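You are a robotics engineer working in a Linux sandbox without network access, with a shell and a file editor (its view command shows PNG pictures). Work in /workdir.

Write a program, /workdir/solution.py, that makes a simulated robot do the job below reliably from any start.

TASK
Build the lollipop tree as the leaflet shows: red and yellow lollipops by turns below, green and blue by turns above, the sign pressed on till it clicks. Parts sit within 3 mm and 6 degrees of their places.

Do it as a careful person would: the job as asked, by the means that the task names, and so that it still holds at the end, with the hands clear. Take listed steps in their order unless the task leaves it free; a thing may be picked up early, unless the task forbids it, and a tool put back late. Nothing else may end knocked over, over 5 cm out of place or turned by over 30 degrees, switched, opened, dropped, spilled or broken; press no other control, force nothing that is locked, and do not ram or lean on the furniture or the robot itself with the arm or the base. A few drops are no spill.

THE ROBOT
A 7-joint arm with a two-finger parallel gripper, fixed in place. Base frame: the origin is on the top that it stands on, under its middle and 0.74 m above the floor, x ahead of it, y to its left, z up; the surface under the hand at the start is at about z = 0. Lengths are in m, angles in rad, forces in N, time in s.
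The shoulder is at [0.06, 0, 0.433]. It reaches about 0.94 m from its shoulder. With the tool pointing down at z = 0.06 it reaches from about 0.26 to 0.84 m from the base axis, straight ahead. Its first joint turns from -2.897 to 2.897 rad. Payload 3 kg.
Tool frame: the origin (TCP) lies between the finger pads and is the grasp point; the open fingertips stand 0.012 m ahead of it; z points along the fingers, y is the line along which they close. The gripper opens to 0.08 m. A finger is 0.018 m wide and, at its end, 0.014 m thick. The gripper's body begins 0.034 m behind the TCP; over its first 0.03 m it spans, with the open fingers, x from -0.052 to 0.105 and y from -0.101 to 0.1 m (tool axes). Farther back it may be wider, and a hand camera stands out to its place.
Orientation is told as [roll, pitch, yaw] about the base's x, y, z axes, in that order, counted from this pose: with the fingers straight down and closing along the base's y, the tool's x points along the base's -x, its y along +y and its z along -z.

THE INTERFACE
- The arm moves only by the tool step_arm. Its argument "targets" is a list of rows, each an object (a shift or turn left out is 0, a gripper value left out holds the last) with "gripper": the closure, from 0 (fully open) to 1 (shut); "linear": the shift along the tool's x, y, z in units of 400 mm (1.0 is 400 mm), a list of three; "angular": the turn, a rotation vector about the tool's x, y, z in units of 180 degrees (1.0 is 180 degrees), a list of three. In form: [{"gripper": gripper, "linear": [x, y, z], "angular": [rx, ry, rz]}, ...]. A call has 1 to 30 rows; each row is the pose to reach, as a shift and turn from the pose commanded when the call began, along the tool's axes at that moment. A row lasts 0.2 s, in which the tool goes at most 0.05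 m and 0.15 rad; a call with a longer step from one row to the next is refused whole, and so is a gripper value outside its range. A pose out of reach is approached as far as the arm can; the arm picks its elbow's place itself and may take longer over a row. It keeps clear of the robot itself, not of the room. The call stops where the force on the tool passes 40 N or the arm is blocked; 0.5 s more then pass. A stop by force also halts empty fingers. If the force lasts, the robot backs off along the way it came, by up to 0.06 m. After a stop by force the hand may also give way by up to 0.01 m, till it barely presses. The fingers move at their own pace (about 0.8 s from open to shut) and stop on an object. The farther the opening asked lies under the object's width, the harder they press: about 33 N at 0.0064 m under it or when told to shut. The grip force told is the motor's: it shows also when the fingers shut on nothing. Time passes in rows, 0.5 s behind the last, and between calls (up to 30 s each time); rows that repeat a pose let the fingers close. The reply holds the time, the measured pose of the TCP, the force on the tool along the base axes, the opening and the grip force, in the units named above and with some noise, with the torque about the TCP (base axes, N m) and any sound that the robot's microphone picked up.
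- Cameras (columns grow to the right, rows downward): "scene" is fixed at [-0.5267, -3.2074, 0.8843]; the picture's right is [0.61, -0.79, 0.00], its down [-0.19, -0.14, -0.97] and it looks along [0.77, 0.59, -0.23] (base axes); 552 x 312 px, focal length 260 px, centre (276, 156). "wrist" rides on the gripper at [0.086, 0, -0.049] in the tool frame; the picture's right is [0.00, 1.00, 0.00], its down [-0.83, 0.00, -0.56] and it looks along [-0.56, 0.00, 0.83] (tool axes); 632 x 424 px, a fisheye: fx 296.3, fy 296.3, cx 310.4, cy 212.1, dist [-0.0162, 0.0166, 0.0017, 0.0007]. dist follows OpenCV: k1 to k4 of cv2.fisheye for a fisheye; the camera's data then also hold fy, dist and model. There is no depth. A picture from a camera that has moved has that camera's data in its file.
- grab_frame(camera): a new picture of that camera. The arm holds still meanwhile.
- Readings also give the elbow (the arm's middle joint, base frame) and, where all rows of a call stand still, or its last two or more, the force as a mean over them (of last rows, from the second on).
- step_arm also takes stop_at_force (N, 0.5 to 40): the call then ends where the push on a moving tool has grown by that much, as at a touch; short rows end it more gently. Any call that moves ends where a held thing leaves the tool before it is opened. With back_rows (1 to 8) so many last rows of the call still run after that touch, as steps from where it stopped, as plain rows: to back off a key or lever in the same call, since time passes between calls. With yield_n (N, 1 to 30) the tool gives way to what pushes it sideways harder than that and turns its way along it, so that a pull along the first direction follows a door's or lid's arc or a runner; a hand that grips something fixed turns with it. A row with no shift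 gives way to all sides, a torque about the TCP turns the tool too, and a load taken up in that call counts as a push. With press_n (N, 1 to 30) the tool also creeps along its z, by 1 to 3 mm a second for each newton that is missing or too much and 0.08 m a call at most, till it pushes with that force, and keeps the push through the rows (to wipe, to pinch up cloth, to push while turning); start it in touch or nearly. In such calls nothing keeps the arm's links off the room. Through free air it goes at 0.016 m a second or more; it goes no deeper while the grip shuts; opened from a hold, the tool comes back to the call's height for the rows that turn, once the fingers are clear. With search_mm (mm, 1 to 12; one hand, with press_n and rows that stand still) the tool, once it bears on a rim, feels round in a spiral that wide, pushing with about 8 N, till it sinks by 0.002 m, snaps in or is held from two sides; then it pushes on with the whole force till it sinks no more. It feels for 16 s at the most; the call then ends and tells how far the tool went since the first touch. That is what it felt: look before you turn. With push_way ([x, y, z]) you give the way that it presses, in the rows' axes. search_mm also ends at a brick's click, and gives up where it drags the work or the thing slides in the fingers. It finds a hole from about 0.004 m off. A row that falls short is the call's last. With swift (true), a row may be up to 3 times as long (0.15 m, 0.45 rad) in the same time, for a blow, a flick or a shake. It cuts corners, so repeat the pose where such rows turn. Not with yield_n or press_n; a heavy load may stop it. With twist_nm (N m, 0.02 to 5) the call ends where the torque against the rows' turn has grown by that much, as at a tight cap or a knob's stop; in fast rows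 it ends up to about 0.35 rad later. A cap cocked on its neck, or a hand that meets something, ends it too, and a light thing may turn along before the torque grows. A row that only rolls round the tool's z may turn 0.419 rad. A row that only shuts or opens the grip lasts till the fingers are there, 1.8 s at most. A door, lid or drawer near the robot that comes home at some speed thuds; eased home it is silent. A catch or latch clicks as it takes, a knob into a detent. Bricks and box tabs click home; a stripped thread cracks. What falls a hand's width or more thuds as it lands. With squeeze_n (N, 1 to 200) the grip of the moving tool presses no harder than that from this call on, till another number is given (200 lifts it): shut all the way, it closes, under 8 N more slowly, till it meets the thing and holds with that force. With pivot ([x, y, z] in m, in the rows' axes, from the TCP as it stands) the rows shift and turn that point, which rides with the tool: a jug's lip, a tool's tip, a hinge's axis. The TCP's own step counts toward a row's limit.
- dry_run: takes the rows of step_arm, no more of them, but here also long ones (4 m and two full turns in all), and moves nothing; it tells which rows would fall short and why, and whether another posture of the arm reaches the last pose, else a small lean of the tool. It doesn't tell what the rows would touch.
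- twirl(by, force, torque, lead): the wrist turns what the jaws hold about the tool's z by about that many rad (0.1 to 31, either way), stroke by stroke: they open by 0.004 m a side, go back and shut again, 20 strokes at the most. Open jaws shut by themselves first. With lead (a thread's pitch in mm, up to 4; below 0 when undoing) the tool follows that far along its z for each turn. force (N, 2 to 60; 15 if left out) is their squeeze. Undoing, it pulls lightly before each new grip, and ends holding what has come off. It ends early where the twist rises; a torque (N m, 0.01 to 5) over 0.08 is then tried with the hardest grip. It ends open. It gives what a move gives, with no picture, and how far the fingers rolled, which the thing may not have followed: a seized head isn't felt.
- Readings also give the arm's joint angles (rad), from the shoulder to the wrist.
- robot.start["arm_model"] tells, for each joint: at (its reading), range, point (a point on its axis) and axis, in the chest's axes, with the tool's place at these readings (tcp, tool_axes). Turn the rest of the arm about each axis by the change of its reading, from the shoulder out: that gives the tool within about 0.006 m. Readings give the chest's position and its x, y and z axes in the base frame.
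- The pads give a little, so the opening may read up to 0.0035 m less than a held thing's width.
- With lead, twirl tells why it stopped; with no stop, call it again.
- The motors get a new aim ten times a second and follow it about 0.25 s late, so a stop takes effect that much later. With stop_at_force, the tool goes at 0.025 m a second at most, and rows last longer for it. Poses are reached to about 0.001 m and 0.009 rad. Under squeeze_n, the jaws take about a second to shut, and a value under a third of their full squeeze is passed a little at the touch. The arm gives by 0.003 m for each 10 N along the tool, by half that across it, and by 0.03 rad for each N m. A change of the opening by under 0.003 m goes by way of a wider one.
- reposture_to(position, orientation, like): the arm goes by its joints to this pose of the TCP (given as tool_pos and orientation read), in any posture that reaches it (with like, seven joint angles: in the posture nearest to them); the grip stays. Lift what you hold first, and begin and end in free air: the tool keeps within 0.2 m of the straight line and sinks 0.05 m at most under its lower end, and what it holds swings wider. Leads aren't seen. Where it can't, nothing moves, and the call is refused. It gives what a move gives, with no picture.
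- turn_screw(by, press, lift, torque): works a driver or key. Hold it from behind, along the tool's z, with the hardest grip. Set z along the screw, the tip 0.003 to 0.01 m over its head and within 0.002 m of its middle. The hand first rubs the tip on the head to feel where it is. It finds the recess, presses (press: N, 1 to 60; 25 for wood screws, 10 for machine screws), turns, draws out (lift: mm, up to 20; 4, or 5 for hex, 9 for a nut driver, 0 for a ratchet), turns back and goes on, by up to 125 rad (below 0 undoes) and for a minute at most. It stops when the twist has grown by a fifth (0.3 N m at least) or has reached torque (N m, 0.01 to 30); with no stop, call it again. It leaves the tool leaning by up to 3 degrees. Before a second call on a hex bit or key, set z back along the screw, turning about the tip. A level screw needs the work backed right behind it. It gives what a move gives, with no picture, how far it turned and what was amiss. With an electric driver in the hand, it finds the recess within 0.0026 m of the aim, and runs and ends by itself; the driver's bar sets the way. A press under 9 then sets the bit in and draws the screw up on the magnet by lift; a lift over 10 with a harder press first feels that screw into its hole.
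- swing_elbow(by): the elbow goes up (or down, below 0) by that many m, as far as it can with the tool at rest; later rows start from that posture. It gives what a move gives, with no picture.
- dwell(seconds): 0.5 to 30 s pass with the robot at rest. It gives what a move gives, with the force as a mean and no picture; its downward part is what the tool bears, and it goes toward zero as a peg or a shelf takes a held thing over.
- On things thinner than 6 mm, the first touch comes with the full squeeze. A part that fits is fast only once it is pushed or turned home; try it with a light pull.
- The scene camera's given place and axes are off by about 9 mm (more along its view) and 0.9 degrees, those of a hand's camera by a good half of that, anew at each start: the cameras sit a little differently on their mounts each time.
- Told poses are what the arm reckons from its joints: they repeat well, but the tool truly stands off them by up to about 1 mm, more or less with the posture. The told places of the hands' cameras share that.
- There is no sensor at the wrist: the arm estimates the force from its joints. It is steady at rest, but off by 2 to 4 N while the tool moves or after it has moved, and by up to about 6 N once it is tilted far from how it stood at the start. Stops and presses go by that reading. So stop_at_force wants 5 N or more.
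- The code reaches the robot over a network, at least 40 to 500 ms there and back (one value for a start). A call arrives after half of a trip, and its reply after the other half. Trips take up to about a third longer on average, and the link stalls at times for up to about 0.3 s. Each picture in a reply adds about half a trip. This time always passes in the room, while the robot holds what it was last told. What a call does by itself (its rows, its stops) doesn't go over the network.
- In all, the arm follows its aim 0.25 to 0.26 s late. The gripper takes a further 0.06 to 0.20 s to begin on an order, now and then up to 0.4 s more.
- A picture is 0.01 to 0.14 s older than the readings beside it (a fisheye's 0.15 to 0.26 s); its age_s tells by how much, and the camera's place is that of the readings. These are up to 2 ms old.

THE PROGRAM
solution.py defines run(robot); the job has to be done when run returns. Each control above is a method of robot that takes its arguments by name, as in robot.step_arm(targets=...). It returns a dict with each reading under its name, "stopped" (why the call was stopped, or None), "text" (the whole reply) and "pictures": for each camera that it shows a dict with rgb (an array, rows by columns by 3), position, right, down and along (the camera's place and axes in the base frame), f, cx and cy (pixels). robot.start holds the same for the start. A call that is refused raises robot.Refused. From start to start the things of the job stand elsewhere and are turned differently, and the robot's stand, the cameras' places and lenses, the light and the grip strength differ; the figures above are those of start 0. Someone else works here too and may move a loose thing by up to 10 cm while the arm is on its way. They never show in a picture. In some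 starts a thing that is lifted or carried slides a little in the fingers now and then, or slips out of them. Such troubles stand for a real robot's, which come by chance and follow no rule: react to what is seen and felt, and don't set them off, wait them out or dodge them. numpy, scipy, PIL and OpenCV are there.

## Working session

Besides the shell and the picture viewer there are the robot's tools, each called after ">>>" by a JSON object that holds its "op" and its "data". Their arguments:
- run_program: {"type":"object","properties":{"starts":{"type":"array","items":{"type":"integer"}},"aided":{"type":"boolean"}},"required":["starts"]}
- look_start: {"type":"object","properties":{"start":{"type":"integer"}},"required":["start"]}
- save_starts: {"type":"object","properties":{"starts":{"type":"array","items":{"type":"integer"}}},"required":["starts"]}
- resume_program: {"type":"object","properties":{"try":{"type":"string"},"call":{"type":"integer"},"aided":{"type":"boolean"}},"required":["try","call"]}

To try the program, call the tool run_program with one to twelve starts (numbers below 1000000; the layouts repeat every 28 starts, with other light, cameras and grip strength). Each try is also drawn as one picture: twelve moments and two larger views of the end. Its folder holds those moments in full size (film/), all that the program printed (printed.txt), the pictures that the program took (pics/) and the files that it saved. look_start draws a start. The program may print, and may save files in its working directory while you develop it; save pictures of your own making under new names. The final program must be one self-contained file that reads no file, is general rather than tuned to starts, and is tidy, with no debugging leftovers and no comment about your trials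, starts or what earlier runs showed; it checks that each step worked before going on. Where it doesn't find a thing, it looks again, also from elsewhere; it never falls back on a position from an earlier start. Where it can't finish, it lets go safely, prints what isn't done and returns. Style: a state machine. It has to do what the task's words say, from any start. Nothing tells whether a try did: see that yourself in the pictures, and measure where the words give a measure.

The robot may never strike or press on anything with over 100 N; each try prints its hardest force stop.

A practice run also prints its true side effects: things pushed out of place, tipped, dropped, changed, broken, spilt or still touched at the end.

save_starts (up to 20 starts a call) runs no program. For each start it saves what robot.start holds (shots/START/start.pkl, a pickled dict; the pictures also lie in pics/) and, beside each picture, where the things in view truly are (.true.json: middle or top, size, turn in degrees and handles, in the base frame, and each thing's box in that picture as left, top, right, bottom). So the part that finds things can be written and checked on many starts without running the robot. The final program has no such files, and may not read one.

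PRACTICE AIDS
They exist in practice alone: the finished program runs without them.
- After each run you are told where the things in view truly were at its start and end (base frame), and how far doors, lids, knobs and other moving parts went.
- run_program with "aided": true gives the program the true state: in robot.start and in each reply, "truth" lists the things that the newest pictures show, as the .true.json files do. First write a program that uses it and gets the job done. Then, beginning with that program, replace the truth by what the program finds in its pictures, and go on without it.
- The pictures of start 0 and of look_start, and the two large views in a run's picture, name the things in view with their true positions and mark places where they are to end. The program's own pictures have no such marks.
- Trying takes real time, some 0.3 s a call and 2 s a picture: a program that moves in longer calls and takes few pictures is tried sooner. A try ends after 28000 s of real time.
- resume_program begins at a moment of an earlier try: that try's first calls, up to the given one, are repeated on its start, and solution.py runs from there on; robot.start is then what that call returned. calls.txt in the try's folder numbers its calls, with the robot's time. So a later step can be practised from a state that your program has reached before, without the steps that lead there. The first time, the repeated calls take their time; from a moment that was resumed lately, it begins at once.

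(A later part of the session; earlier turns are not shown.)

```bash
cd /workdir && cat src/60_bench.py src/40_find.py
```

```text
# ---------------------------------------------------------------- the bench

CHART_REACH = 0.75
TRAVEL_HEIGHT, HIGH_TRAVEL = 0.33, 0.42
MOST_COST = 15


def nearest_views(point, views, most=8):
    shown = [view for view in views if view.shows(point[None])[0]] or views
    return sorted(shown, key=lambda view: norm(view.pose.p - point))[:most]


class Bench:
    """What stands on the table, as last seen, and the ways between these things."""

    def __init__(self, kinematics):
        self.kinematics, self.tree, self.table = kinematics, None, None
        self.loose, self.holders, self.leaflet, self.walls, self.spots = [], [], [], [], []
        self.carton = NO_BEADS
        self.failed_routes, self.mirages = [], []

    def parts(self, but=None):
        on_tree = self.tree.parts() if self.tree else []
        return [part for part in on_tree + self.loose + self.holders + self.leaflet if part is not but]

    def obstacles(self, pole=True, but=None):
        beads = np.vstack([ROBOT_BEADS, self.carton] + [part.beads() for part in self.parts(but)])
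        beads = beads if pole else beads[norm((beads[:, :3] - self.tree.guide.pose.p) * FLAT) > 0.002]
        return Obstacles(beads, self.walls + [slab for part in self.parts() for slab in part.slabs()])

    # ---- seeing

    def calibrate(self, views, place):
        """Solves the camera's seat and colour from views of the foot and the tiers, and finds the table
        and the wall behind it. Tells whether the foot is truly at that place."""
        rig, parts = views[0].rig, [Part(FOOT, upright(place))]
        fit(parts, views, reaches=(12, 8, 5, 3), calibrate=True)
        rig.gains = table_gains(views, parts[0])
        if likeness(parts[0], views, within=2.0) < 0.4:
            rig.error, rig.gains = np.zeros(6), None
            return False
        self.tree, self.table = Tree(parts[0]), table_frame(Chart(views, place, CHART_REACH), place)
        self.walls = [Slab(self.table @ Pose(p=(TABLE_DEPTH + 2, 0, 0)), (2, 2, 2))]
        chart = Chart(views, place, CHART_REACH, self.table)
        for shape in TIER_PAINTS:
            parts += [part for score, part in self.standing(shape, chart)[:1] if score > 0.6]
            fit(parts, views, reaches=(4, 3, 2, 2), calibrate=True)
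        return True

    def standing(self, shape, chart):
        """What may be parts of this shape that stand as they were laid out: (likeness, part), best first."""
        others, found = self.tree.parts() + self.leaflet, []
        reaches, least = ((8, 5, 3, 2), 0.7) if shape in SEATS else ((4, 3, 2, 2), 0.25)
        for place in standing_places(shape, chart):
            head, score = best_fit(shape.head, [upright(place, yaw) for yaw in shape.spins()],
                                   nearest_views(place, chart.views), others, reaches=reaches, within=1.8)
            found += [(score, Part(shape, head.pose))] if score > least else []
        return sorted(found, key=lambda entry: -entry[0])

    def fallen(self, shape, chart, known):
        """Like standing, for parts other than the known ones that have come down anyhow or have stuck on the pole."""
        others, found = self.tree.parts() + self.leaflet, []
        for place in fallen_places(shape, chart):
            if all(norm(part.middle() - place) > 0.02 for part in known + others):
                found.append(fallen_part(shape, place, nearest_views(place, chart.views), others))
        if shape in self.tree.unstacked()[:1]:
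            poses = [upright(self.tree.seat(shape).p * FLAT + z * UP, yaw) for yaw in shape.spins()
                     for z in np.arange(POLE_TOP - 0.004, SEATS[shape], -0.012)]
            found.append(best_fit(shape, poses, nearest_views(poses[0].p, chart.views), others, ANYHOW, within=1.5))
        return [(score, Part(shape, part.pose, astray=True)) for part, score in found
                if score > 0.45 and exposure(part, nearest_views(part.middle(), chart.views), others) > 0.4]

    def refind(self, part, views):
        """The loose part as these near views show it, and how well the last of them bears it out."""
        others = self.parts(but=part)
        shape, spread = part.shape.head, STANDING
        if part.astray:
            shape, spread = part.shape, LYING if part.pose.R[2, 1] > 0.5 else ANYHOW
        found, score = best_fit(shape, [part.pose], views, others, spread)
        if score < 0.8:
            spun = [part.pose @ upright((0, 0, 0), spin) for spin in shape.spins()]
            other, better = (fallen_part(shape, part.middle(), views, others) if part.astray
                             else best_fit(shape, spun, views, others, spread))
            found = other if better > score + 0.1 else found
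        return found, likeness(Part(shape.head, found.pose), views[-1:], others, within=3.0)

    def plausible(self, part):
        """Whether the part is not known already, no print on leaflet or carton, and not often sought in vain."""
        printed = Obstacles(self.carton, [slab for sheet in self.leaflet for slab in sheet.slabs()])
        middle, known = part.middle(), [other.middle() for other in self.tree.parts() + self.loose]
        return (all(norm(place - middle) > 0.02 for place in known)
                and printed.from_points(middle) > 0.007 and part.bottom() > -0.008
                and sum(norm(place - middle) < 0.02 for place in self.mirages) < 3)

    def note_holders(self, shape, contents):
        """Locates blocks or the peg board by what stands in them. Emptied ones are taken to stay put."""
        parts = [part for part in self.loose if part.shape in contents and not part.astray]
        while holder := holder_under(shape, parts):
            self.holders = [old for old in self.holders if old.shape is not shape
                            or norm(old.pose.p - holder.pose.p) > 0.11] + [holder]
            parts = [part for part in parts if norm((part.pose.p - holder.pose.p) * FLAT) > 0.07]

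    def note_leaflet(self, chart):
        poses = [sheet.pose for sheet in self.leaflet] + leaflet_poses(chart)
        if poses:
            sheet, score = best_fit(LEAFLET, poses, chart.views, reaches=(20, 10, 5, 3))
            self.leaflet = [sheet] if score > 0.3 or not self.leaflet else self.leaflet

    def take_stock(self, views, load, clicked):
        """Reads the whole table from the views; tells whether the tree was found."""
        chart = Chart(views, self.table([0.3, 0, 0]), CHART_REACH, self.table)
        if not self.tree.locate(chart, clicked):
            return False
        self.note_leaflet(chart)
        self.carton = carton_beads(chart, self.tree.guide.pose.p)
        self.loose, found, counts = [], [], self.tree.lacking()
        if load:
            counts[load.shape] = counts.get(load.shape, 1) - 1
        for shape, count in counts.items():
            standing = self.standing(shape, chart)
            sure = [part for score, part in standing if score > 0.75]
            found += standing + (self.fallen(shape, chart, sure) if len(sure) < count else [])
        for _, part in sorted(found, key=lambda entry: -entry[0] + 0.1 * entry[1].astray):
            if counts[part.shape] and self.plausible(part):
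                self.loose.append(part)
                counts[part.shape] -= 1
        self.note_holders(BLOCK, LOLLIPOPS.values())
        self.note_holders(BOARD, (SPACER, SIGN))
        self.spots = free_spots(chart, self.obstacles())
        return True

    # ---- planning

    def outlook_place(self, place):
        """The place nearest to this one over which the hand is well within reach and away from the wall."""
        place = place - max(self.table.inverse()(place)[0] - TABLE_DEPTH + 0.25, 0) * self.table.R[:, 0]
        return SHOULDER * FLAT + unit(outwards(place)) * np.clip(norm(outwards(place)), 0.3, 0.68)

    def stations(self, poses, gap, load):
        """Those of the poses that the arm takes with ease and with room about it, each with its posture."""
        if not poses:
            return []
        postures, reached = self.kinematics.inverse(poses)
        obstacles = self.obstacles()
        rooms = np.minimum(room_at(poses, gap, load, obstacles, TRAVEL_ROOM / 2),
                           link_room(self.kinematics, postures, obstacles))
        easy = reached & (rooms > 0.9) & (self.kinematics.strain(postures) < 3)
        return list(itertools.compress(zip(poses, postures), easy))

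    def travel(self, start, goal, gap, load):
        """A load is carried low, so that it would not fall far."""
        height = HIGH_TRAVEL if load and not self.leaflet else 0.15 if load else TRAVEL_HEIGHT
        return travel_plan(self.kinematics, start, goal, height, gap, load, self.obstacles())

    def best(self, routes, gap, obstacles):
        """Routes like one that has failed cost more; after two failures they are a last resort."""
        for route in routes:
            route.cost += sum(route.resembles(failed) for failed in self.failed_routes) ** 4
        return best_route(self.kinematics, routes, gap, obstacles) if routes else None

    def way_home(self, load, grip, socket):
        return self.best(home_routes(self.tree, load, socket), grip.opening, self.obstacles(pole=bool(socket)))

    def lies_well(self, part, obstacles):
        """Whether the part lies in the open, and so that it can't roll off the table's edge."""
        (_, _, low), (girth, _, high) = part.shape.box[0]
        ends = part.pose(along_axis(low, high, 3))
        return (self.table.inverse()(ends[0])[0] > 0.11
                and obstacles.from_points(ends[:, None] + along_axis(0, 0.12, 4)).min() > girth + 0.01)

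    def way_down(self, load, grip, most_lean):
        """The way to set the load down where it is most easily taken up again, even if it turns a little."""
        routes = [route for spot in self.spots for route in rest_routes(load, spot, most_lean)]
        obstacles = self.obstacles()
        retakes, ease = [retake_route(route) for route in routes], np.zeros(len(routes))
        roomy = np.flatnonzero(hand_room([way.contact.shifted(0.003 * UP) for way in retakes], 0.05, obstacles) > 0.7)
        for k, strain, _ in trace(self.kinematics, [retakes[k] for k in roomy], 0.0, obstacles):
            ease[roomy[k]] = 1 / (1 + strain)
        ease *= ndimage.uniform_filter1d(ease.reshape(-1, len(FULL_TURN[::2])), 5, mode='wrap').ravel()
        for route, share in zip(routes, ease):
            route.cost = 6 * (1 - np.sqrt(abs(share)))
        routes = [route for route in routes if self.lies_well(route.choice, obstacles)]
        return self.best(sorted(routes, key=lambda route: route.cost)[:200], grip.opening, obstacles)

    def way_to(self, part, routes, obstacles):
        """The best of these routes to a part. For one that lies, all ways out are weighed as well."""
        if not routes:
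            return None
        gap = routes[0].choice[0].opening
        if not part.stands():
            roomy = hand_room([route.contact for route in routes], gap, obstacles) > LEAST_ROOM
            routes = [pick_route(part, *route.choice[:3], *way_out) for route in itertools.compress(routes, roomy)
                      for way_out in EXITS]
            others = self.obstacles(but=part)
            for route in routes:
                route.cost += 3 * snags(part, route, others)
        return self.best(routes, gap, obstacles)

    def way_to_take(self, parts, socket):
        """Of parts that are alike, the one that is best taken, and the route to it. Unless it is to be
        put ASIDE, it is taken in such a way that it can go on to its place."""
        best, least, obstacles = None, MOST_COST, self.obstacles()
        for grip, lean in takes(parts[0], socket) if parts else ():
            cost = grip.cost(lean)
            if cost + 0.2 >= least:
                break
            picks = [(part, self.way_to(part, pick_routes(part, grip, lean), obstacles)) for part in parts]
            part, route = min(picks, key=lambda pick: pick[1].cost if pick[1] else np.inf)
            cost += route.cost if route else np.inf
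            if socket is not ASIDE and cost < least:
                home = self.way_home(Part(part.shape, grip.tool(0.0, lean).inverse()), grip, socket)
                cost += home.cost if home else np.inf
            if cost < least:
                best, least = (part, route, socket), cost
        return best

    def wanted(self):
        """What the tree wants next. For each colour, a socket is kept for last that would also take a
        lollipop picked up from the table."""
        wanted = self.tree.wanted()
        for shape in LOLLIPOPS.values():
            grip, = LYING_GRIPS[shape]
            load = Part(shape, grip.tool(0.0, (1.0, 0.0)).inverse())
            easy = (socket for other, socket in wanted[::-1] if other is shape and self.way_home(load, grip, socket))
            last = shape, next(easy, None)
            wanted.sort(key=lambda entry: entry == last)
        return wanted

    def tight_way(self, part):
        """A plan to get a part out of a tight place, and aside."""
        obstacles = self.obstacles()
        routes = [route for take in takes(part, ASIDE) for route in pick_routes(part, *take)]
        routes.sort(key=lambda route: -hand_room([route.contact], route.choice[0].opening, obstacles)[0])
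        routes = [self.way_to(part, [wriggled(part, route, obstacles)], obstacles) for route in routes[:40]]
        route = min(filter(None, routes), key=lambda route: route.cost + route.choice[0].short / 0.01, default=None)
        return (part, route, ASIDE) if route and route.cost < MOST_COST else None

    def clearances(self, part):
        """Yields plans to put aside what stands next to the part. A lollipop on the tree counts as loose then."""
        planted = {self.tree.lollipop(*entry): entry[0] for entry in self.tree.filled.items()}
        gaps = {other: norm((other.middle() - part.middle()) * FLAT) for other in [*self.loose, *planted]
                if other is not part and other.stands()}
        for other in sorted(gaps, key=gaps.get)[:4]:
            plan = self.way_to_take([other], ASIDE) if gaps[other] < 0.13 else None
            if plan and other in planted:
                del self.tree.filled[planted[other]]
                self.loose.append(other)
            yield plan

    def plans(self):
        """Yields ways to go on: (part, route to it, socket) or None. Parts that are astray come first, while
        the choice of sockets and the room are widest, be it only to lay them down better."""
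        wanted = self.wanted()
        awkward = [part for part in self.loose if not (part.stands() or self.lies_well(part, self.obstacles(but=part)))]
        due = [part for part in self.loose if part.shape in dict(wanted) and part not in awkward]
        for part in awkward + [part for part in due if part.astray]:
            yield from (self.way_to_take([part], socket) for shape, socket in wanted if shape is part.shape)
            yield self.way_to_take([part], ASIDE)
            yield self.tight_way(part)
            yield from self.clearances(part)
        for shape, socket in wanted:
            yield self.way_to_take([part for part in due if part.shape is shape and not part.astray], socket)
        for part in due:
            yield from self.clearances(part)
# ---------------------------------------------------------------- finding things

CELL = 0.004
HEAD_IN_BLOCK = 0.089
TABLE_DEPTH = 0.71
BACKDROPS = 8
FALLEN_HEIGHTS = (0.006, 0.016, 0.03, 0.046, 0.064, 0.085, 0.108, 0.135, 0.165)
FALLEN_TILTS = np.arange(0.02, 2.6, 0.07)


def disc_kernel(inner, outer):
    steps = np.arange(-np.ceil(outer / CELL), np.ceil(outer / CELL) + 1) * CELL
    radius = np.hypot(*np.meshgrid(steps, steps))
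    kernel = ((radius >= inner) & (radius <= outer)).astype(np.float32)
    return kernel / kernel.sum()


def paint_share(paint, points, views, sightings=None):
    """For each point, the share of the views that see the paint there."""
    sightings = sightings or [view.sight(points) for view in views]
    seen = sum(view.sample(view.mask(paint), pixels) * shown for view, (pixels, shown) in zip(views, sightings))
    count = sum(shown.astype(np.float32) for _, shown in sightings)
    return seen / np.maximum(count, min(len(views), 2))


class Chart:
    """A plan of the area about a centre, onto which the views are laid at a chosen height."""

    def __init__(self, views, centre, reach, table=None):
        self.views, self.layers = views, {}
        self.grid = np.mgrid[-reach:reach:CELL, -reach:reach:CELL, 0:1][..., 0].transpose(1, 2, 0) + centre * FLAT
        self.on_table = True
        if table:
            self.depth, self.side = np.moveaxis(table.inverse()(self.grid)[..., :2], -1, 0)
            self.on_table = ((cv2.filter2D(self.share('table', 0.0), -1, disc_kernel(0, 0.12)) > 0.12)
                             & (self.depth > -0.01) & (self.depth < TABLE_DEPTH))

    def share(self, paint, z):
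        if z not in self.layers:
            self.layers[z] = [view.sight(self.grid + z * UP) for view in self.views]
        return paint_share(paint, self.grid, self.views, self.layers[z])

    def patch(self, paint, z, radius):
        """For each cell, how clearly a round patch of the paint lies about it at this height."""
        share = self.share(paint, z)
        return np.maximum(cv2.filter2D(share, -1, disc_kernel(0, 0.9 * radius))
                          - cv2.filter2D(share, -1, disc_kernel(radius + 0.006, radius + 0.018)), 0)

    def peaks(self, score, apart, least, most):
        peak = (score >= ndimage.maximum_filter(score, 2 * int(apart / CELL) + 1)) & (score > least) & self.on_table
        return self.grid[peak][np.argsort(-score[peak])[:most]]

    def at(self, layer, points):
        cells = np.rint((points[..., :2] - self.grid[0, 0, :2]) / CELL).astype(int)
        return np.pad(layer, 1)[tuple(np.moveaxis(np.clip(cells + 1, 0, np.add(layer.shape, 1)), -1, 0))]


def standing_places(shape, chart, base=0.0):
    """Places where the part may stand as it was laid out; for a tier, at the height `base`."""
    if shape is FOOT:
        return chart.peaks(chart.patch('teal', 0.015, shape.size), 0.07, 0.3, 3)
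    if shape in (LARGE_TIER, SMALL_TIER):
        return chart.peaks(chart.patch('white', base + 0.008, shape.size), 0.04, 0.15, 2) + base * UP
    if shape is SPACER:
        return chart.peaks(chart.patch('teal', BOARD_TOP + 0.024, shape.size), 0.012, 0.1, 6) + BOARD_TOP * UP
    if shape is SIGN:
        sleeve = 0.1 + chart.patch('teal', BOARD_TOP + 0.01, 0.01)
        disc = chart.patch('pink', BOARD_TOP + SIGN_MIDDLE, shape.size)
        return chart.peaks(sleeve * disc, 0.02, 0.01, 3) + BOARD_TOP * UP
    return chart.peaks(chart.patch(shape.paint, HEAD_IN_BLOCK, shape.size), 0.014, 0.15, 6) + HEAD_IN_BLOCK * UP


def fallen_places(shape, chart):
    """Places where the middle of the part may be, if it has come down anyhow."""
    scores = np.array([chart.patch(shape.paint, z, shape.size) for z in FALLEN_HEIGHTS])
    scores *= scores >= ndimage.maximum_filter(scores, (3, 9, 9))
    return np.vstack([chart.peaks(score, 0.02, 0.15, 5) + z * UP for score, z in zip(scores, FALLEN_HEIGHTS)])


def streak_share(paint, points, ways, radius, views):
    """Like paint_share, less what is seen at that radius on both sides of the lines along the ways."""
    seen = count = 0
    for view in views:
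        (pixels, shown), beside = view.sight(points), radius * unit(np.cross(points - view.pose.p, ways))
        on, left, right = (view.sample(view.mask(paint), spots)
                           for spots in (pixels, view.project(points - beside), view.project(points + beside)))
        seen, count = seen + (on - (left + right) / 2) * shown, count + shown
    return np.maximum(seen, 0) / np.maximum(count, min(len(views), 2))


def fallen_poses(shape, middle, tilts, views):
    """The poses about this middle, with one of these tilts, that best agree with the part's marks.
    The sign may also stand on its edge."""
    centred = Pose(p=-shape.core.mean(0))
    if not shape.marks:
        return [upright(middle, yaw) @ centred for yaw in shape.spins()]
    axes = Rotation.from_euler('xz', list(itertools.product(tilts, np.arange(96) * np.pi / 48))).as_matrix()
    ways, scores = axes[:, :, 2], 1.0
    for paint, points, radius in shape.marks:
        points = middle + centred(points)[:, 2:, None] * ways
        scores *= (0.2 + streak_share(paint, points, ways, radius, views).mean(0)) * (points[..., 2].min(0) > -0.003)
    tops = ndimage.maximum_filter(scores.reshape(len(tilts), -1), 7, mode=('nearest', 'wrap')).ravel()
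    spins = (0.0, np.pi / 2) if shape is SIGN and middle[2] > 0.012 else (0.0,)
    return [Pose(axes[k] @ turn(UP * spin), middle) @ centred
            for k in np.argsort(-scores * (scores >= tops))[:3] for spin in spins]


def fallen_part(shape, place, views, others):
    """The part as it has come down about this place, and its likeness. Most likely it lies flat."""
    def fitted(kind, middle, tilts, spread):
        return best_fit(kind, fallen_poses(kind, middle, tilts, views), views, others, spread, within=1.5)

    head, score = fitted(shape.head, place, FALLEN_TILTS, ANYHOW)
    if score < 0.3:
        return Part(shape, head.pose), score
    propped = (head, score) if shape.head is shape else fitted(shape, head.middle(), FALLEN_TILTS, ANYHOW)
    flat = fitted(shape, head.middle() * FLAT + shape.rest[0] * UP, shape.rest[1:], LYING)
    return flat if flat[1] > propped[1] - 0.1 else propped


def holder_under(shape, parts):
    """The holder in which most of these parts stand, or None if they are too few to tell."""
    places, best, most = np.array([part.pose.p * FLAT for part in parts]), None, 0.6 * len(shape.core)
    for p, q in itertools.combinations(places, 2):
        for a, b in itertools.permutations(shape.core, 2):
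            if abs(norm(q - p) - norm(b - a)) < 0.006:
                pose = upright((p + q) / 2, bearing(q - p) - bearing(b - a)) @ Pose(p=-(a + b) / 2)
                filled = np.sum(np.exp(-(norm(pose(shape.core)[:, None] - places).min(1) / 0.008) ** 2))
                if filled > most:
                    best, most = Part(shape, pose), filled
    return best


def table_gains(views, foot):
    """Colour gains that make the table round the foot look like TABLE_RGB."""
    points = foot.pose(ring(0.1, 0, 72))
    colours = np.vstack([view.sample(view.rgb, view.project(points))[view.shows(points)] for view in views])
    return TABLE_RGB / np.median(colours, 0)


def leaflet_poses(chart):
    """Roughly where the leaflet stands, if a white sheet of its size shows."""
    rows = (-0.08, 0.08, 0.3, 0.5, 0.75)
    across = np.array([-1.25, -1.1, -0.9, -0.7, -0.45, -0.15, 0.15, 0.45, 0.7, 0.9, 1.1, 1.25])
    white = [chart.share('white', sheet_points(0, up)[0, 2]) for up in rows]
    middles = chart.grid[::3, ::3][white[2][::3, ::3] > 0.5]
    best, poses = 12.0, []
    for yaw in np.arange(0, 2 * np.pi, np.pi / 45) if len(middles) else ():
        frame = upright(-turn(UP * yaw) @ (sheet_points(0, rows[2])[0] * FLAT), yaw)
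        score = sum(chart.at(layer, middles[:, None] + frame(sheet_points(across, up)))
                    @ np.where((np.abs(across) < 1) & (up > 0), 1.0, -1.5) for layer, up in zip(white, rows))
        if score.max() > best:
            best, poses = score.max(), [frame.shifted(middles[score.argmax()])]
    return poses


def carton_beads(chart, foot):
    """Spheres that cover what is teal and bulky, other than the foot."""
    bulky = (cv2.filter2D(chart.share('teal', 0.05), -1, disc_kernel(0, 0.04)) > 0.3) & chart.on_table
    places = chart.grid[::4, ::4][bulky[::4, ::4]]
    places = places[norm((places - foot) * FLAT) > 0.12]
    return np.vstack([np.column_stack([places + z * UP, np.full(len(places), 0.025)]) for z in (0.04, 0.08)])


def table_frame(chart, foot):
    """A frame on the table's front edge, next to the foot, with its x pointing across the table."""
    table, best, frame = chart.share('table', 0.0), -np.inf, None
    backs, sides = np.arange(0.06, 0.4, CELL), np.linspace(-0.55, 0.55, 45)
    for yaw in np.arange(0, 2 * np.pi, np.pi / 180):
        lines = foot * FLAT - backs[:, None, None] * heading(yaw) + sides[:, None] * heading(yaw + np.pi / 2)
        profile = chart.at(table, lines).mean(1)
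        drops = profile[:-4] - profile[4:]
        if drops.max() > best:
            best, frame = drops.max(), upright(foot * FLAT - backs[drops.argmax() + 2] * heading(yaw), yaw)
    return frame


def free_spots(chart, obstacles):
    """Places on the table with nothing near them, well apart, those with most bare table about them first."""
    bare = cv2.filter2D(chart.share('table', 0.0), -1, disc_kernel(0, 0.11))
    bare = (bare * (chart.depth > 0.07) * (chart.depth < TABLE_DEPTH - 0.2) * (np.abs(chart.side) < 0.4))[::6, ::6]
    places, depth, bare = (layer[bare > 0.55] for layer in (chart.grid[::6, ::6], chart.depth[::6, ::6], bare))
    room = obstacles.from_points(places[:, None] + along_axis(0.015, 0.18, 4)).min(1)
    merit = np.minimum(room, 0.13) + 0.3 * (bare - (depth < 0.12) - np.maximum(np.abs(norm(places) - 0.55) - 0.08, 0))
    spots = []
    for k in np.argsort(-merit):
        apart = 0.06 if len(spots) < BACKDROPS else 0.04
        spots += [places[k]] * bool(room[k] > 0.04 and all(norm(places[k] - spot) > apart for spot in spots))
    return spots
```

```bash
cd /workdir && cat src/30_camera.py src/35_fit.py
```

```text
# ---------------------------------------------------------------- camera

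def told_pose(picture):
    u, _, vt = np.linalg.svd(np.array([picture['right'], picture['down'], picture['along']]).T)
    return Pose(u @ vt, picture['position'])


class Rig:
    """What is known about the wrist camera: its told seat on the tool, how far it truly sits
    off that (a twist), and the gains that balance the table to TABLE_RGB."""

    def __init__(self, seat):
        self.seat, self.error, self.gains = seat, np.zeros(6), None


class View:
    """A picture of the wrist camera, taken with the fingers `gap` apart. The load is what they
    hold, as a part in the tool's frame."""

    def __init__(self, picture, rig, gap, load=None):
        self.rgb = np.asarray(picture['rgb'], np.float32)
        self.light = linear(self.rgb)
        self.told, self.rig = told_pose(picture), rig
        self.focal = np.array([picture['f'], picture.get('fy', picture['f'])])
        self.centre = np.array([picture['cx'], picture['cy']])
        self.dist = np.append(np.array(picture.get('dist', np.zeros(4)))[::-1], 1)
        self.size = np.array(self.rgb.shape[1::-1])
        self.hand = np.concatenate([finger_boxes(gap), PALM_BOX])
        self.load, self.masks = load, {}

    def of_load(self):
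        """The same picture in the tool's frame, for measuring the load."""
        view = copy.copy(self)
        view.told, view.load = self.rig.seat, None
        return view

    @property
    def pose(self):
        return self.told.nudged(self.rig.error)

    @property
    def tool(self):
        return self.told @ self.rig.seat.inverse()

    def project(self, points):
        local = self.pose.inverse()(points)
        radius = np.maximum(norm(local[..., :2]), 1e-9)
        theta = np.minimum(np.arctan2(radius, local[..., 2]), 1.6)
        bent = theta * np.polyval(self.dist, theta * theta)
        return local[..., :2] * (bent / radius)[..., None] * self.focal + self.centre

    def sight(self, points):
        """The points' pixels, and which of them lie within the picture, clear of the hand and its load."""
        pixels = self.project(points).astype(np.float32)
        shown = (np.all((pixels > 3) & (pixels < self.size - 4), -1)
                 & (norm((pixels - self.centre) / self.focal) < 1.03))
        doubtful = shown & (pixels[..., 1] > self.centre[1])
        into_tool = self.tool.inverse()
        shown[doubtful] = ~boxes_between(self.hand, into_tool(self.pose.p), into_tool(points[doubtful]), 0.001)
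        if self.load:
            shown[shown] = ~self.load.hides(into_tool(points[shown]), into_tool(self.pose.p))
        return pixels, shown

    def shows(self, points, others=()):
        """Which points are in sight and not hidden by the other parts."""
        shown = self.sight(points)[1]
        for other in others:
            if shown.any():
                shown &= ~other.hides(points, self.pose.p)
        return shown

    def sample(self, image, pixels):
        flat = np.asarray(pixels, np.float32).reshape(-1, 2)
        block = np.resize(flat, (len(flat) // 1024 + 1, 1024, 2))
        values = cv2.remap(image, block, None, cv2.INTER_LINEAR, borderMode=cv2.BORDER_REPLICATE)
        return values.reshape((-1,) + image.shape[2:])[:len(flat)].reshape(pixels.shape[:-1] + image.shape[2:])

    def mask(self, paint):
        """1 where the picture has this paint, else 0."""
        if self.rig.gains is None:
            return PAINTS[paint].covers(cv2.cvtColor(self.rgb, cv2.COLOR_RGB2HSV)).astype(np.float32)
        if paint not in self.masks:
            balanced = cv2.GaussianBlur(self.rgb, (0, 0), 0.8) * self.rig.gains.astype(np.float32)
            self.masks[paint] = PAINTS[paint].covers(cv2.cvtColor(balanced, cv2.COLOR_RGB2HSV)).astype(np.float32)
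        return self.masks[paint]

    def edges(self, pixels, normals, contrast, reach):
        """Offsets along the normals to the nearest fitting edges, and how strong these are."""
        steps = np.arange(-reach - 2, reach + 2.01, 0.5)
        line = pixels[:, None] + steps[:, None] * normals[:, None]
        beside = (normals[:, ::-1] * [1, -1])[:, None]
        profile = sum(self.sample(self.light, line + k * beside) for k in (-1, 0, 1)) / 3
        level = ndimage.uniform_filter1d(profile.mean(2), 17, axis=1, mode='nearest')[..., None] + 0.004
        drop = -ndimage.gaussian_filter1d(np.concatenate([profile, tint(profile)], 2), 1.4, 1, 1, mode='nearest')
        drop = np.concatenate([drop[..., :3] * 232 / level ** 0.55, drop[..., 3:] * 600], 2)
        strength = np.maximum(np.sum(drop * contrast[:, None, :6], 2), contrast[:, 6:] * norm(drop[..., :3]))
        peak = (strength[:, 1:-1] >= strength[:, :-2]) & (strength[:, 1:-1] >= strength[:, 2:])
        merit = peak * (np.minimum(strength, 40) * np.exp(-0.5 * (steps / reach) ** 2))[:, 1:-1]
        row, best = np.arange(len(pixels)), merit.argmax(1) + 1
        before, at, after = (strength[row, best + k] for k in (-1, 0, 1))
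        shift = np.clip(0.25 * (before - after) / np.minimum(before - 2 * at + after, -1e-9), -0.5, 0.5)
        return steps[best] + shift, at * (merit.max(1) > 0)
# ---------------------------------------------------------------- fitting outlines

LEVEL = np.array([0.02, 0.02, 2e-5, 2e-4, 2e-4, 0.3])
STANDING = np.array([0.01, 0.01, 0.0004, 0.002, 0.002, 0.2])
ANYHOW = np.array([0.008, 0.008, 0.008, 0.04, 0.2, 0.2])
LYING = np.array([0.008, 0.008, 2e-5, 2e-4, 0.2, 2e-3])
ON_POLE = np.array([0.005, 0.005, 0.0004, 0.03, 0.03, 0.1])
IN_HAND = np.array([0.0005, 0.0005, 0.0005, 0.04, 0.04, 0.1])
SLID = np.array([0.004, 0.001, 0.004, 0.04, 0.1, 0.1])
SLIDES = np.arange(-0.0045, 0.028, 0.0015)
PIVOTS = np.arange(-8, 9) * 0.08
SWINGS = turn([(0.014 * roll, 0.014 * pitch, 0) for roll in range(-30, 31) for pitch in range(-57, 58)])
MOUNT_SPREAD = np.array([0.006] * 3 + [0.012] * 3)
LEAST_EDGE = 5.0


def match(view, part, reach, others=()):
    """Outline points of the part, their normals in the picture, their trust, how much of the outline
    each stands for, and the offsets and strengths of the edges found near them."""
    eye = view.pose.p
    spacing = 2.5 * norm(eye - part.middle()) / view.focal[0]
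    points, tangents, outward, contrast, trust = part.shape.outline(part.pose.inverse()(eye), spacing)
    points = part.pose(points)
    seen = view.shows(points, others)
    points, tangents, outward = points[seen], tangents[seen] @ part.pose.R.T, outward[seen] @ part.pose.R.T
    if not len(points):
        return (points, np.zeros((0, 2))) + (np.zeros(0),) * 4
    pixels = view.project(points)
    along = view.project(points + spacing / 25 * tangents) - pixels
    normals = unit(along)[:, ::-1] * [1, -1]
    normals *= np.sign(np.sum((view.project(points + 1e-4 * outward) - pixels) * normals, 1))[:, None]
    return (points, normals, trust[seen], 10 * norm(along)) + view.edges(pixels, normals, contrast[seen], reach)


def support(part, views, others=(), within=1.2):
    """The share of the part's visible outline that lies on edges, and the length of that outline."""
    found = [match(view, part, 1.5 * within, others)[3:] for view in views]
    lengths, offsets, strengths = (np.concatenate(column) for column in zip(*found))
    merit = (np.abs(offsets) < within) * np.clip(strengths / LEAST_EDGE - 0.5, 0, 1)
    return merit @ lengths / max(lengths.sum(), 1), lengths.sum()


def exposure(part, views, others):
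    """The share of the part's outline that the others do not hide."""
    return support(part, views, others)[1] / max(support(part, views)[1], 1)


def fit(parts, views, spread=LEVEL, reaches=(6, 4, 2, 2), others=(), calibrate=False):
    """Moves the parts until their outlines lie on the edges in the views. `spread` tells how far
    each may shift, and turn about its own axes. With calibrate, the camera's seat is solved too."""
    rig, count = views[0].rig, len(parts)
    priors = [part.pose for part in parts]
    firmness = np.concatenate([np.tile(spread, count), MOUNT_SPREAD if calibrate else np.full(6, 1e-9)]) ** -2.0
    for reach in reaches:
        rows, offsets, weights = [], [], []
        for k, part in enumerate(parts):
            for view in views:
                points, normals, trust, _, offset, strength = match(view, part, reach, others)
                pixels, eye = view.project(points), view.pose
                slope = np.stack([np.sum((view.project(points + 1e-5 * way) - pixels) * normals, 1) / 1e-5
                                  for way in np.eye(3)], 1)
                row = np.zeros((len(points), 6 * count + 6))
                row[:, 6 * k:6 * k + 6] = np.hstack([slope, np.cross(points - part.pose.p, slope) @ part.pose.R])
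                row[:, -6:] = -np.hstack([slope @ eye.R, np.cross(points - eye.p, slope) @ eye.R])
                rows.append(row)
                offsets.append(offset)
                weights.append(trust * np.clip(strength / LEAST_EDGE - 0.7, 0, 2) / 2)
        rows, offsets, weights = np.vstack(rows), np.concatenate(offsets), np.concatenate(weights)
        moves = [np.append(part.pose.p - old.p, turn_of(old.R.T @ part.pose.R)) for old, part in zip(priors, parts)]
        strayed = np.concatenate(moves + [rig.error * calibrate])
        step = np.zeros(len(firmness))
        for scale in np.geomspace(reach, max(reach / 5, 0.4), 6):
            weighted = rows.T * (weights / (1 + ((offsets - rows @ step) / scale) ** 2) ** 1.5)
            step = np.linalg.solve(weighted @ rows + np.diag(firmness), weighted @ offsets - firmness * strayed)
        for part, twist in zip(parts, step.reshape(-1, 6)):
            part.pose = Pose(part.pose.R @ turn(twist[3:]), part.pose.p + twist[:3])
        if calibrate:
            rig.error = rig.error + step[-6:]


def paint_samples(part, views, others=(), mark=None):
    """For each sight of a point of the part's core, or of this mark, whether it shows the right paint."""
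    paint, points = mark[:2] if mark else (part.shape.paint, part.shape.core)
    points, samples = part.pose(points), []
    for view in views:
        shown = view.shows(points, others)
        if mark:
            shown &= ~part.shape.covers(mark[1], part.pose.inverse()(view.pose.p))
        samples.append(view.sample(view.mask(paint), view.project(points))[shown])
    return np.concatenate(samples)


def painted(part, views, others=()):
    samples = paint_samples(part, views, others)
    return samples.sum() / max(len(samples), 1)


def likeness(part, views, others=(), within=1.2):
    """From 0 to 1: how well outline and colour bear out that the part is there. A pale mark, which is
    lost from afar, does not count."""
    share, tried = support(part, views, others, within)
    samples = [paint_samples(part, views, others, mark) for mark in part.shape.marks if mark[0] != 'pale']
    samples += [paint_samples(part, views, others)] * (part.shape.paint != 'white')
    return share * min(tried / 20, 1) * min([seen.mean() for seen in samples if len(seen)] + [0.4]) / 0.4


def evidence(part, views, others=(), within=1.2):
    """Ranks poses of one part: the more of its outline is borne out, and the less isn't, the better."""
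    return (likeness(part, views, others, within) - 0.35) * support(part, views, others, within)[1]


def best_fit(shape, poses, views, others=(), spread=LEVEL, reaches=(8, 5, 3, 2), within=2.0):
    """The part fitted from the most promising of these poses, and its likeness."""
    parts = [Part(shape, pose) for pose in poses]
    for part in parts:
        fit([part], views, spread, reaches[:2], others)
    best = parts[0] if len(parts) == 1 else max(parts, key=lambda part: evidence(part, views, others, 1.5 * within))
    fit([best], views, spread, reaches[2:], others)
    return best, likeness(best, views, others, within)


def lower_end(part):
    return part.pose(part.shape.box[0, 0] * UP)


def print_stays(before, after, head):
    """Whether the white print on the head of a held lollipop is where it was in the earlier picture."""
    x, y = np.rint(before.of_load().project(head)).astype(int)
    whiteness = [cv2.GaussianBlur(view.rgb.min(2) / (view.rgb.max(2) + 20), (0, 0), 1) for view in (before, after)]
    then, now = (image - cv2.GaussianBlur(image, (0, 0), 3) for image in whiteness)
    scores = cv2.matchTemplate(now[y - 42:y + 42, x - 36:x + 36], then[y - 32:y + 32, x - 28:x + 28],
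                               cv2.TM_CCOEFF_NORMED).max(1)
    return scores.max() > 0.5 and abs(scores.argmax() - 10) <= 2


def has_moved(load, before, after):
    """Whether the load sits otherwise in the fingers than it did in the earlier picture. How far it is from
    the camera shows less clearly than the rest."""
    if load.shape.head is not load.shape:
        return not print_stays(before, after, load.pose.p)
    view = after.of_load()
    found, score = best_fit(load.shape, [load.pose], [view], spread=IN_HAND)
    shift, sight = lower_end(found) - lower_end(load), unit(lower_end(load) - view.pose.p)
    return score < 0.6 or norm(shift - 0.5 * (shift @ sight) * sight) > 0.002


def along_streak(lollipop, view):
    """A held lollipop's pose, swung about its head so that the stick lies on the pale streak in the
    picture and ends with it; and how clearly that streak and its end stand out, from 0 to 1."""
    rgb = cv2.GaussianBlur(view.rgb, (0, 0), 0.7) * view.rig.gains.astype(np.float32)
    paleness = np.clip((rgb.min(2) / (rgb.max(2) + 1) - 0.64) / 0.2, 0, 1)
    eye, ways = view.pose.p, -SWINGS @ lollipop.axis
    shaft = lollipop.p + np.linspace(0.036, STICK_REACH, 14)[:, None, None] * ways
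    bare = unit(shaft - eye) @ unit(lollipop.p - eye) < np.cos(0.18)
    rays = unit(shaft[-1] - eye)
    beside = unit(np.cross(rays, ways))
    onward = np.cross(beside, rays)
    ends = shaft[-1] + onward * STICK_RADIUS * np.abs(np.sum(rays * ways, 1, keepdims=True))
    steps = np.array([0.0004, 0.0008, 0.0014, 0.002, 0.003])[:, None, None] * onward
    on, left, right, within, beyond = (view.sample(paleness, view.project(points)) for points in (
        shaft, shaft - 0.003 * beside, shaft + 0.003 * beside, ends - steps, ends + steps))
    streak = np.sum((on - (left + right) / 2) * bare, 0) / np.maximum(bare.sum(0), 8)
    end = np.mean(within - beyond, 0)
    best = np.argmax(streak + 0.5 * end)
    return Pose(SWINGS[best] @ lollipop.R, lollipop.p), min(streak[best], end[best])


def gauged(load, view, moved):
    """The load as the picture shows it in the fingers, or None if it isn't clearly seen. If it has moved,
    it may have slid down, and turned about the line along which they close."""
    views, shape = [view.of_load()], load.shape
    slides = [load.pose.shifted(-slide * view.tool.R[2] * [1, 0, 1]) for slide in (SLIDES if moved else [0])]
    head, _ = best_fit(shape.head, slides, views, spread=IN_HAND * [1, 1, 1, 0.01, 0.01, 0.01])
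    if shape.head is shape:
        hinge = Pose(p=np.clip(head.middle(), -0.007, 0.007))
        pivots = [hinge @ Pose(turn([0, pivot, 0])) @ hinge.inverse() for pivot in (PIVOTS if moved else [0])]
        found, score = best_fit(shape, [pivot @ head.pose for pivot in pivots], views, spread=IN_HAND)
        if moved:
            found, score = best_fit(shape, [found.pose], views, spread=SLID, reaches=(4, 3, 2, 2, 2))
        return found if score > 0.6 else None
    pose, clearness = along_streak(head.pose, views[0])
    return Part(shape, pose) if clearness > 0.4 else None


def borne_out(found, measures):
    """The measure if one of the others agrees with it, else None. Those of a stick scatter more and are averaged."""
    tolerance, share = (0.0015, 0.0) if found.shape.head is found.shape else (0.0028, 0.4)
    for other in measures:
        if norm(lower_end(found) - lower_end(other)) < tolerance:
            return Part(found.shape, found.pose.towards(other.pose, share))
    return None
```

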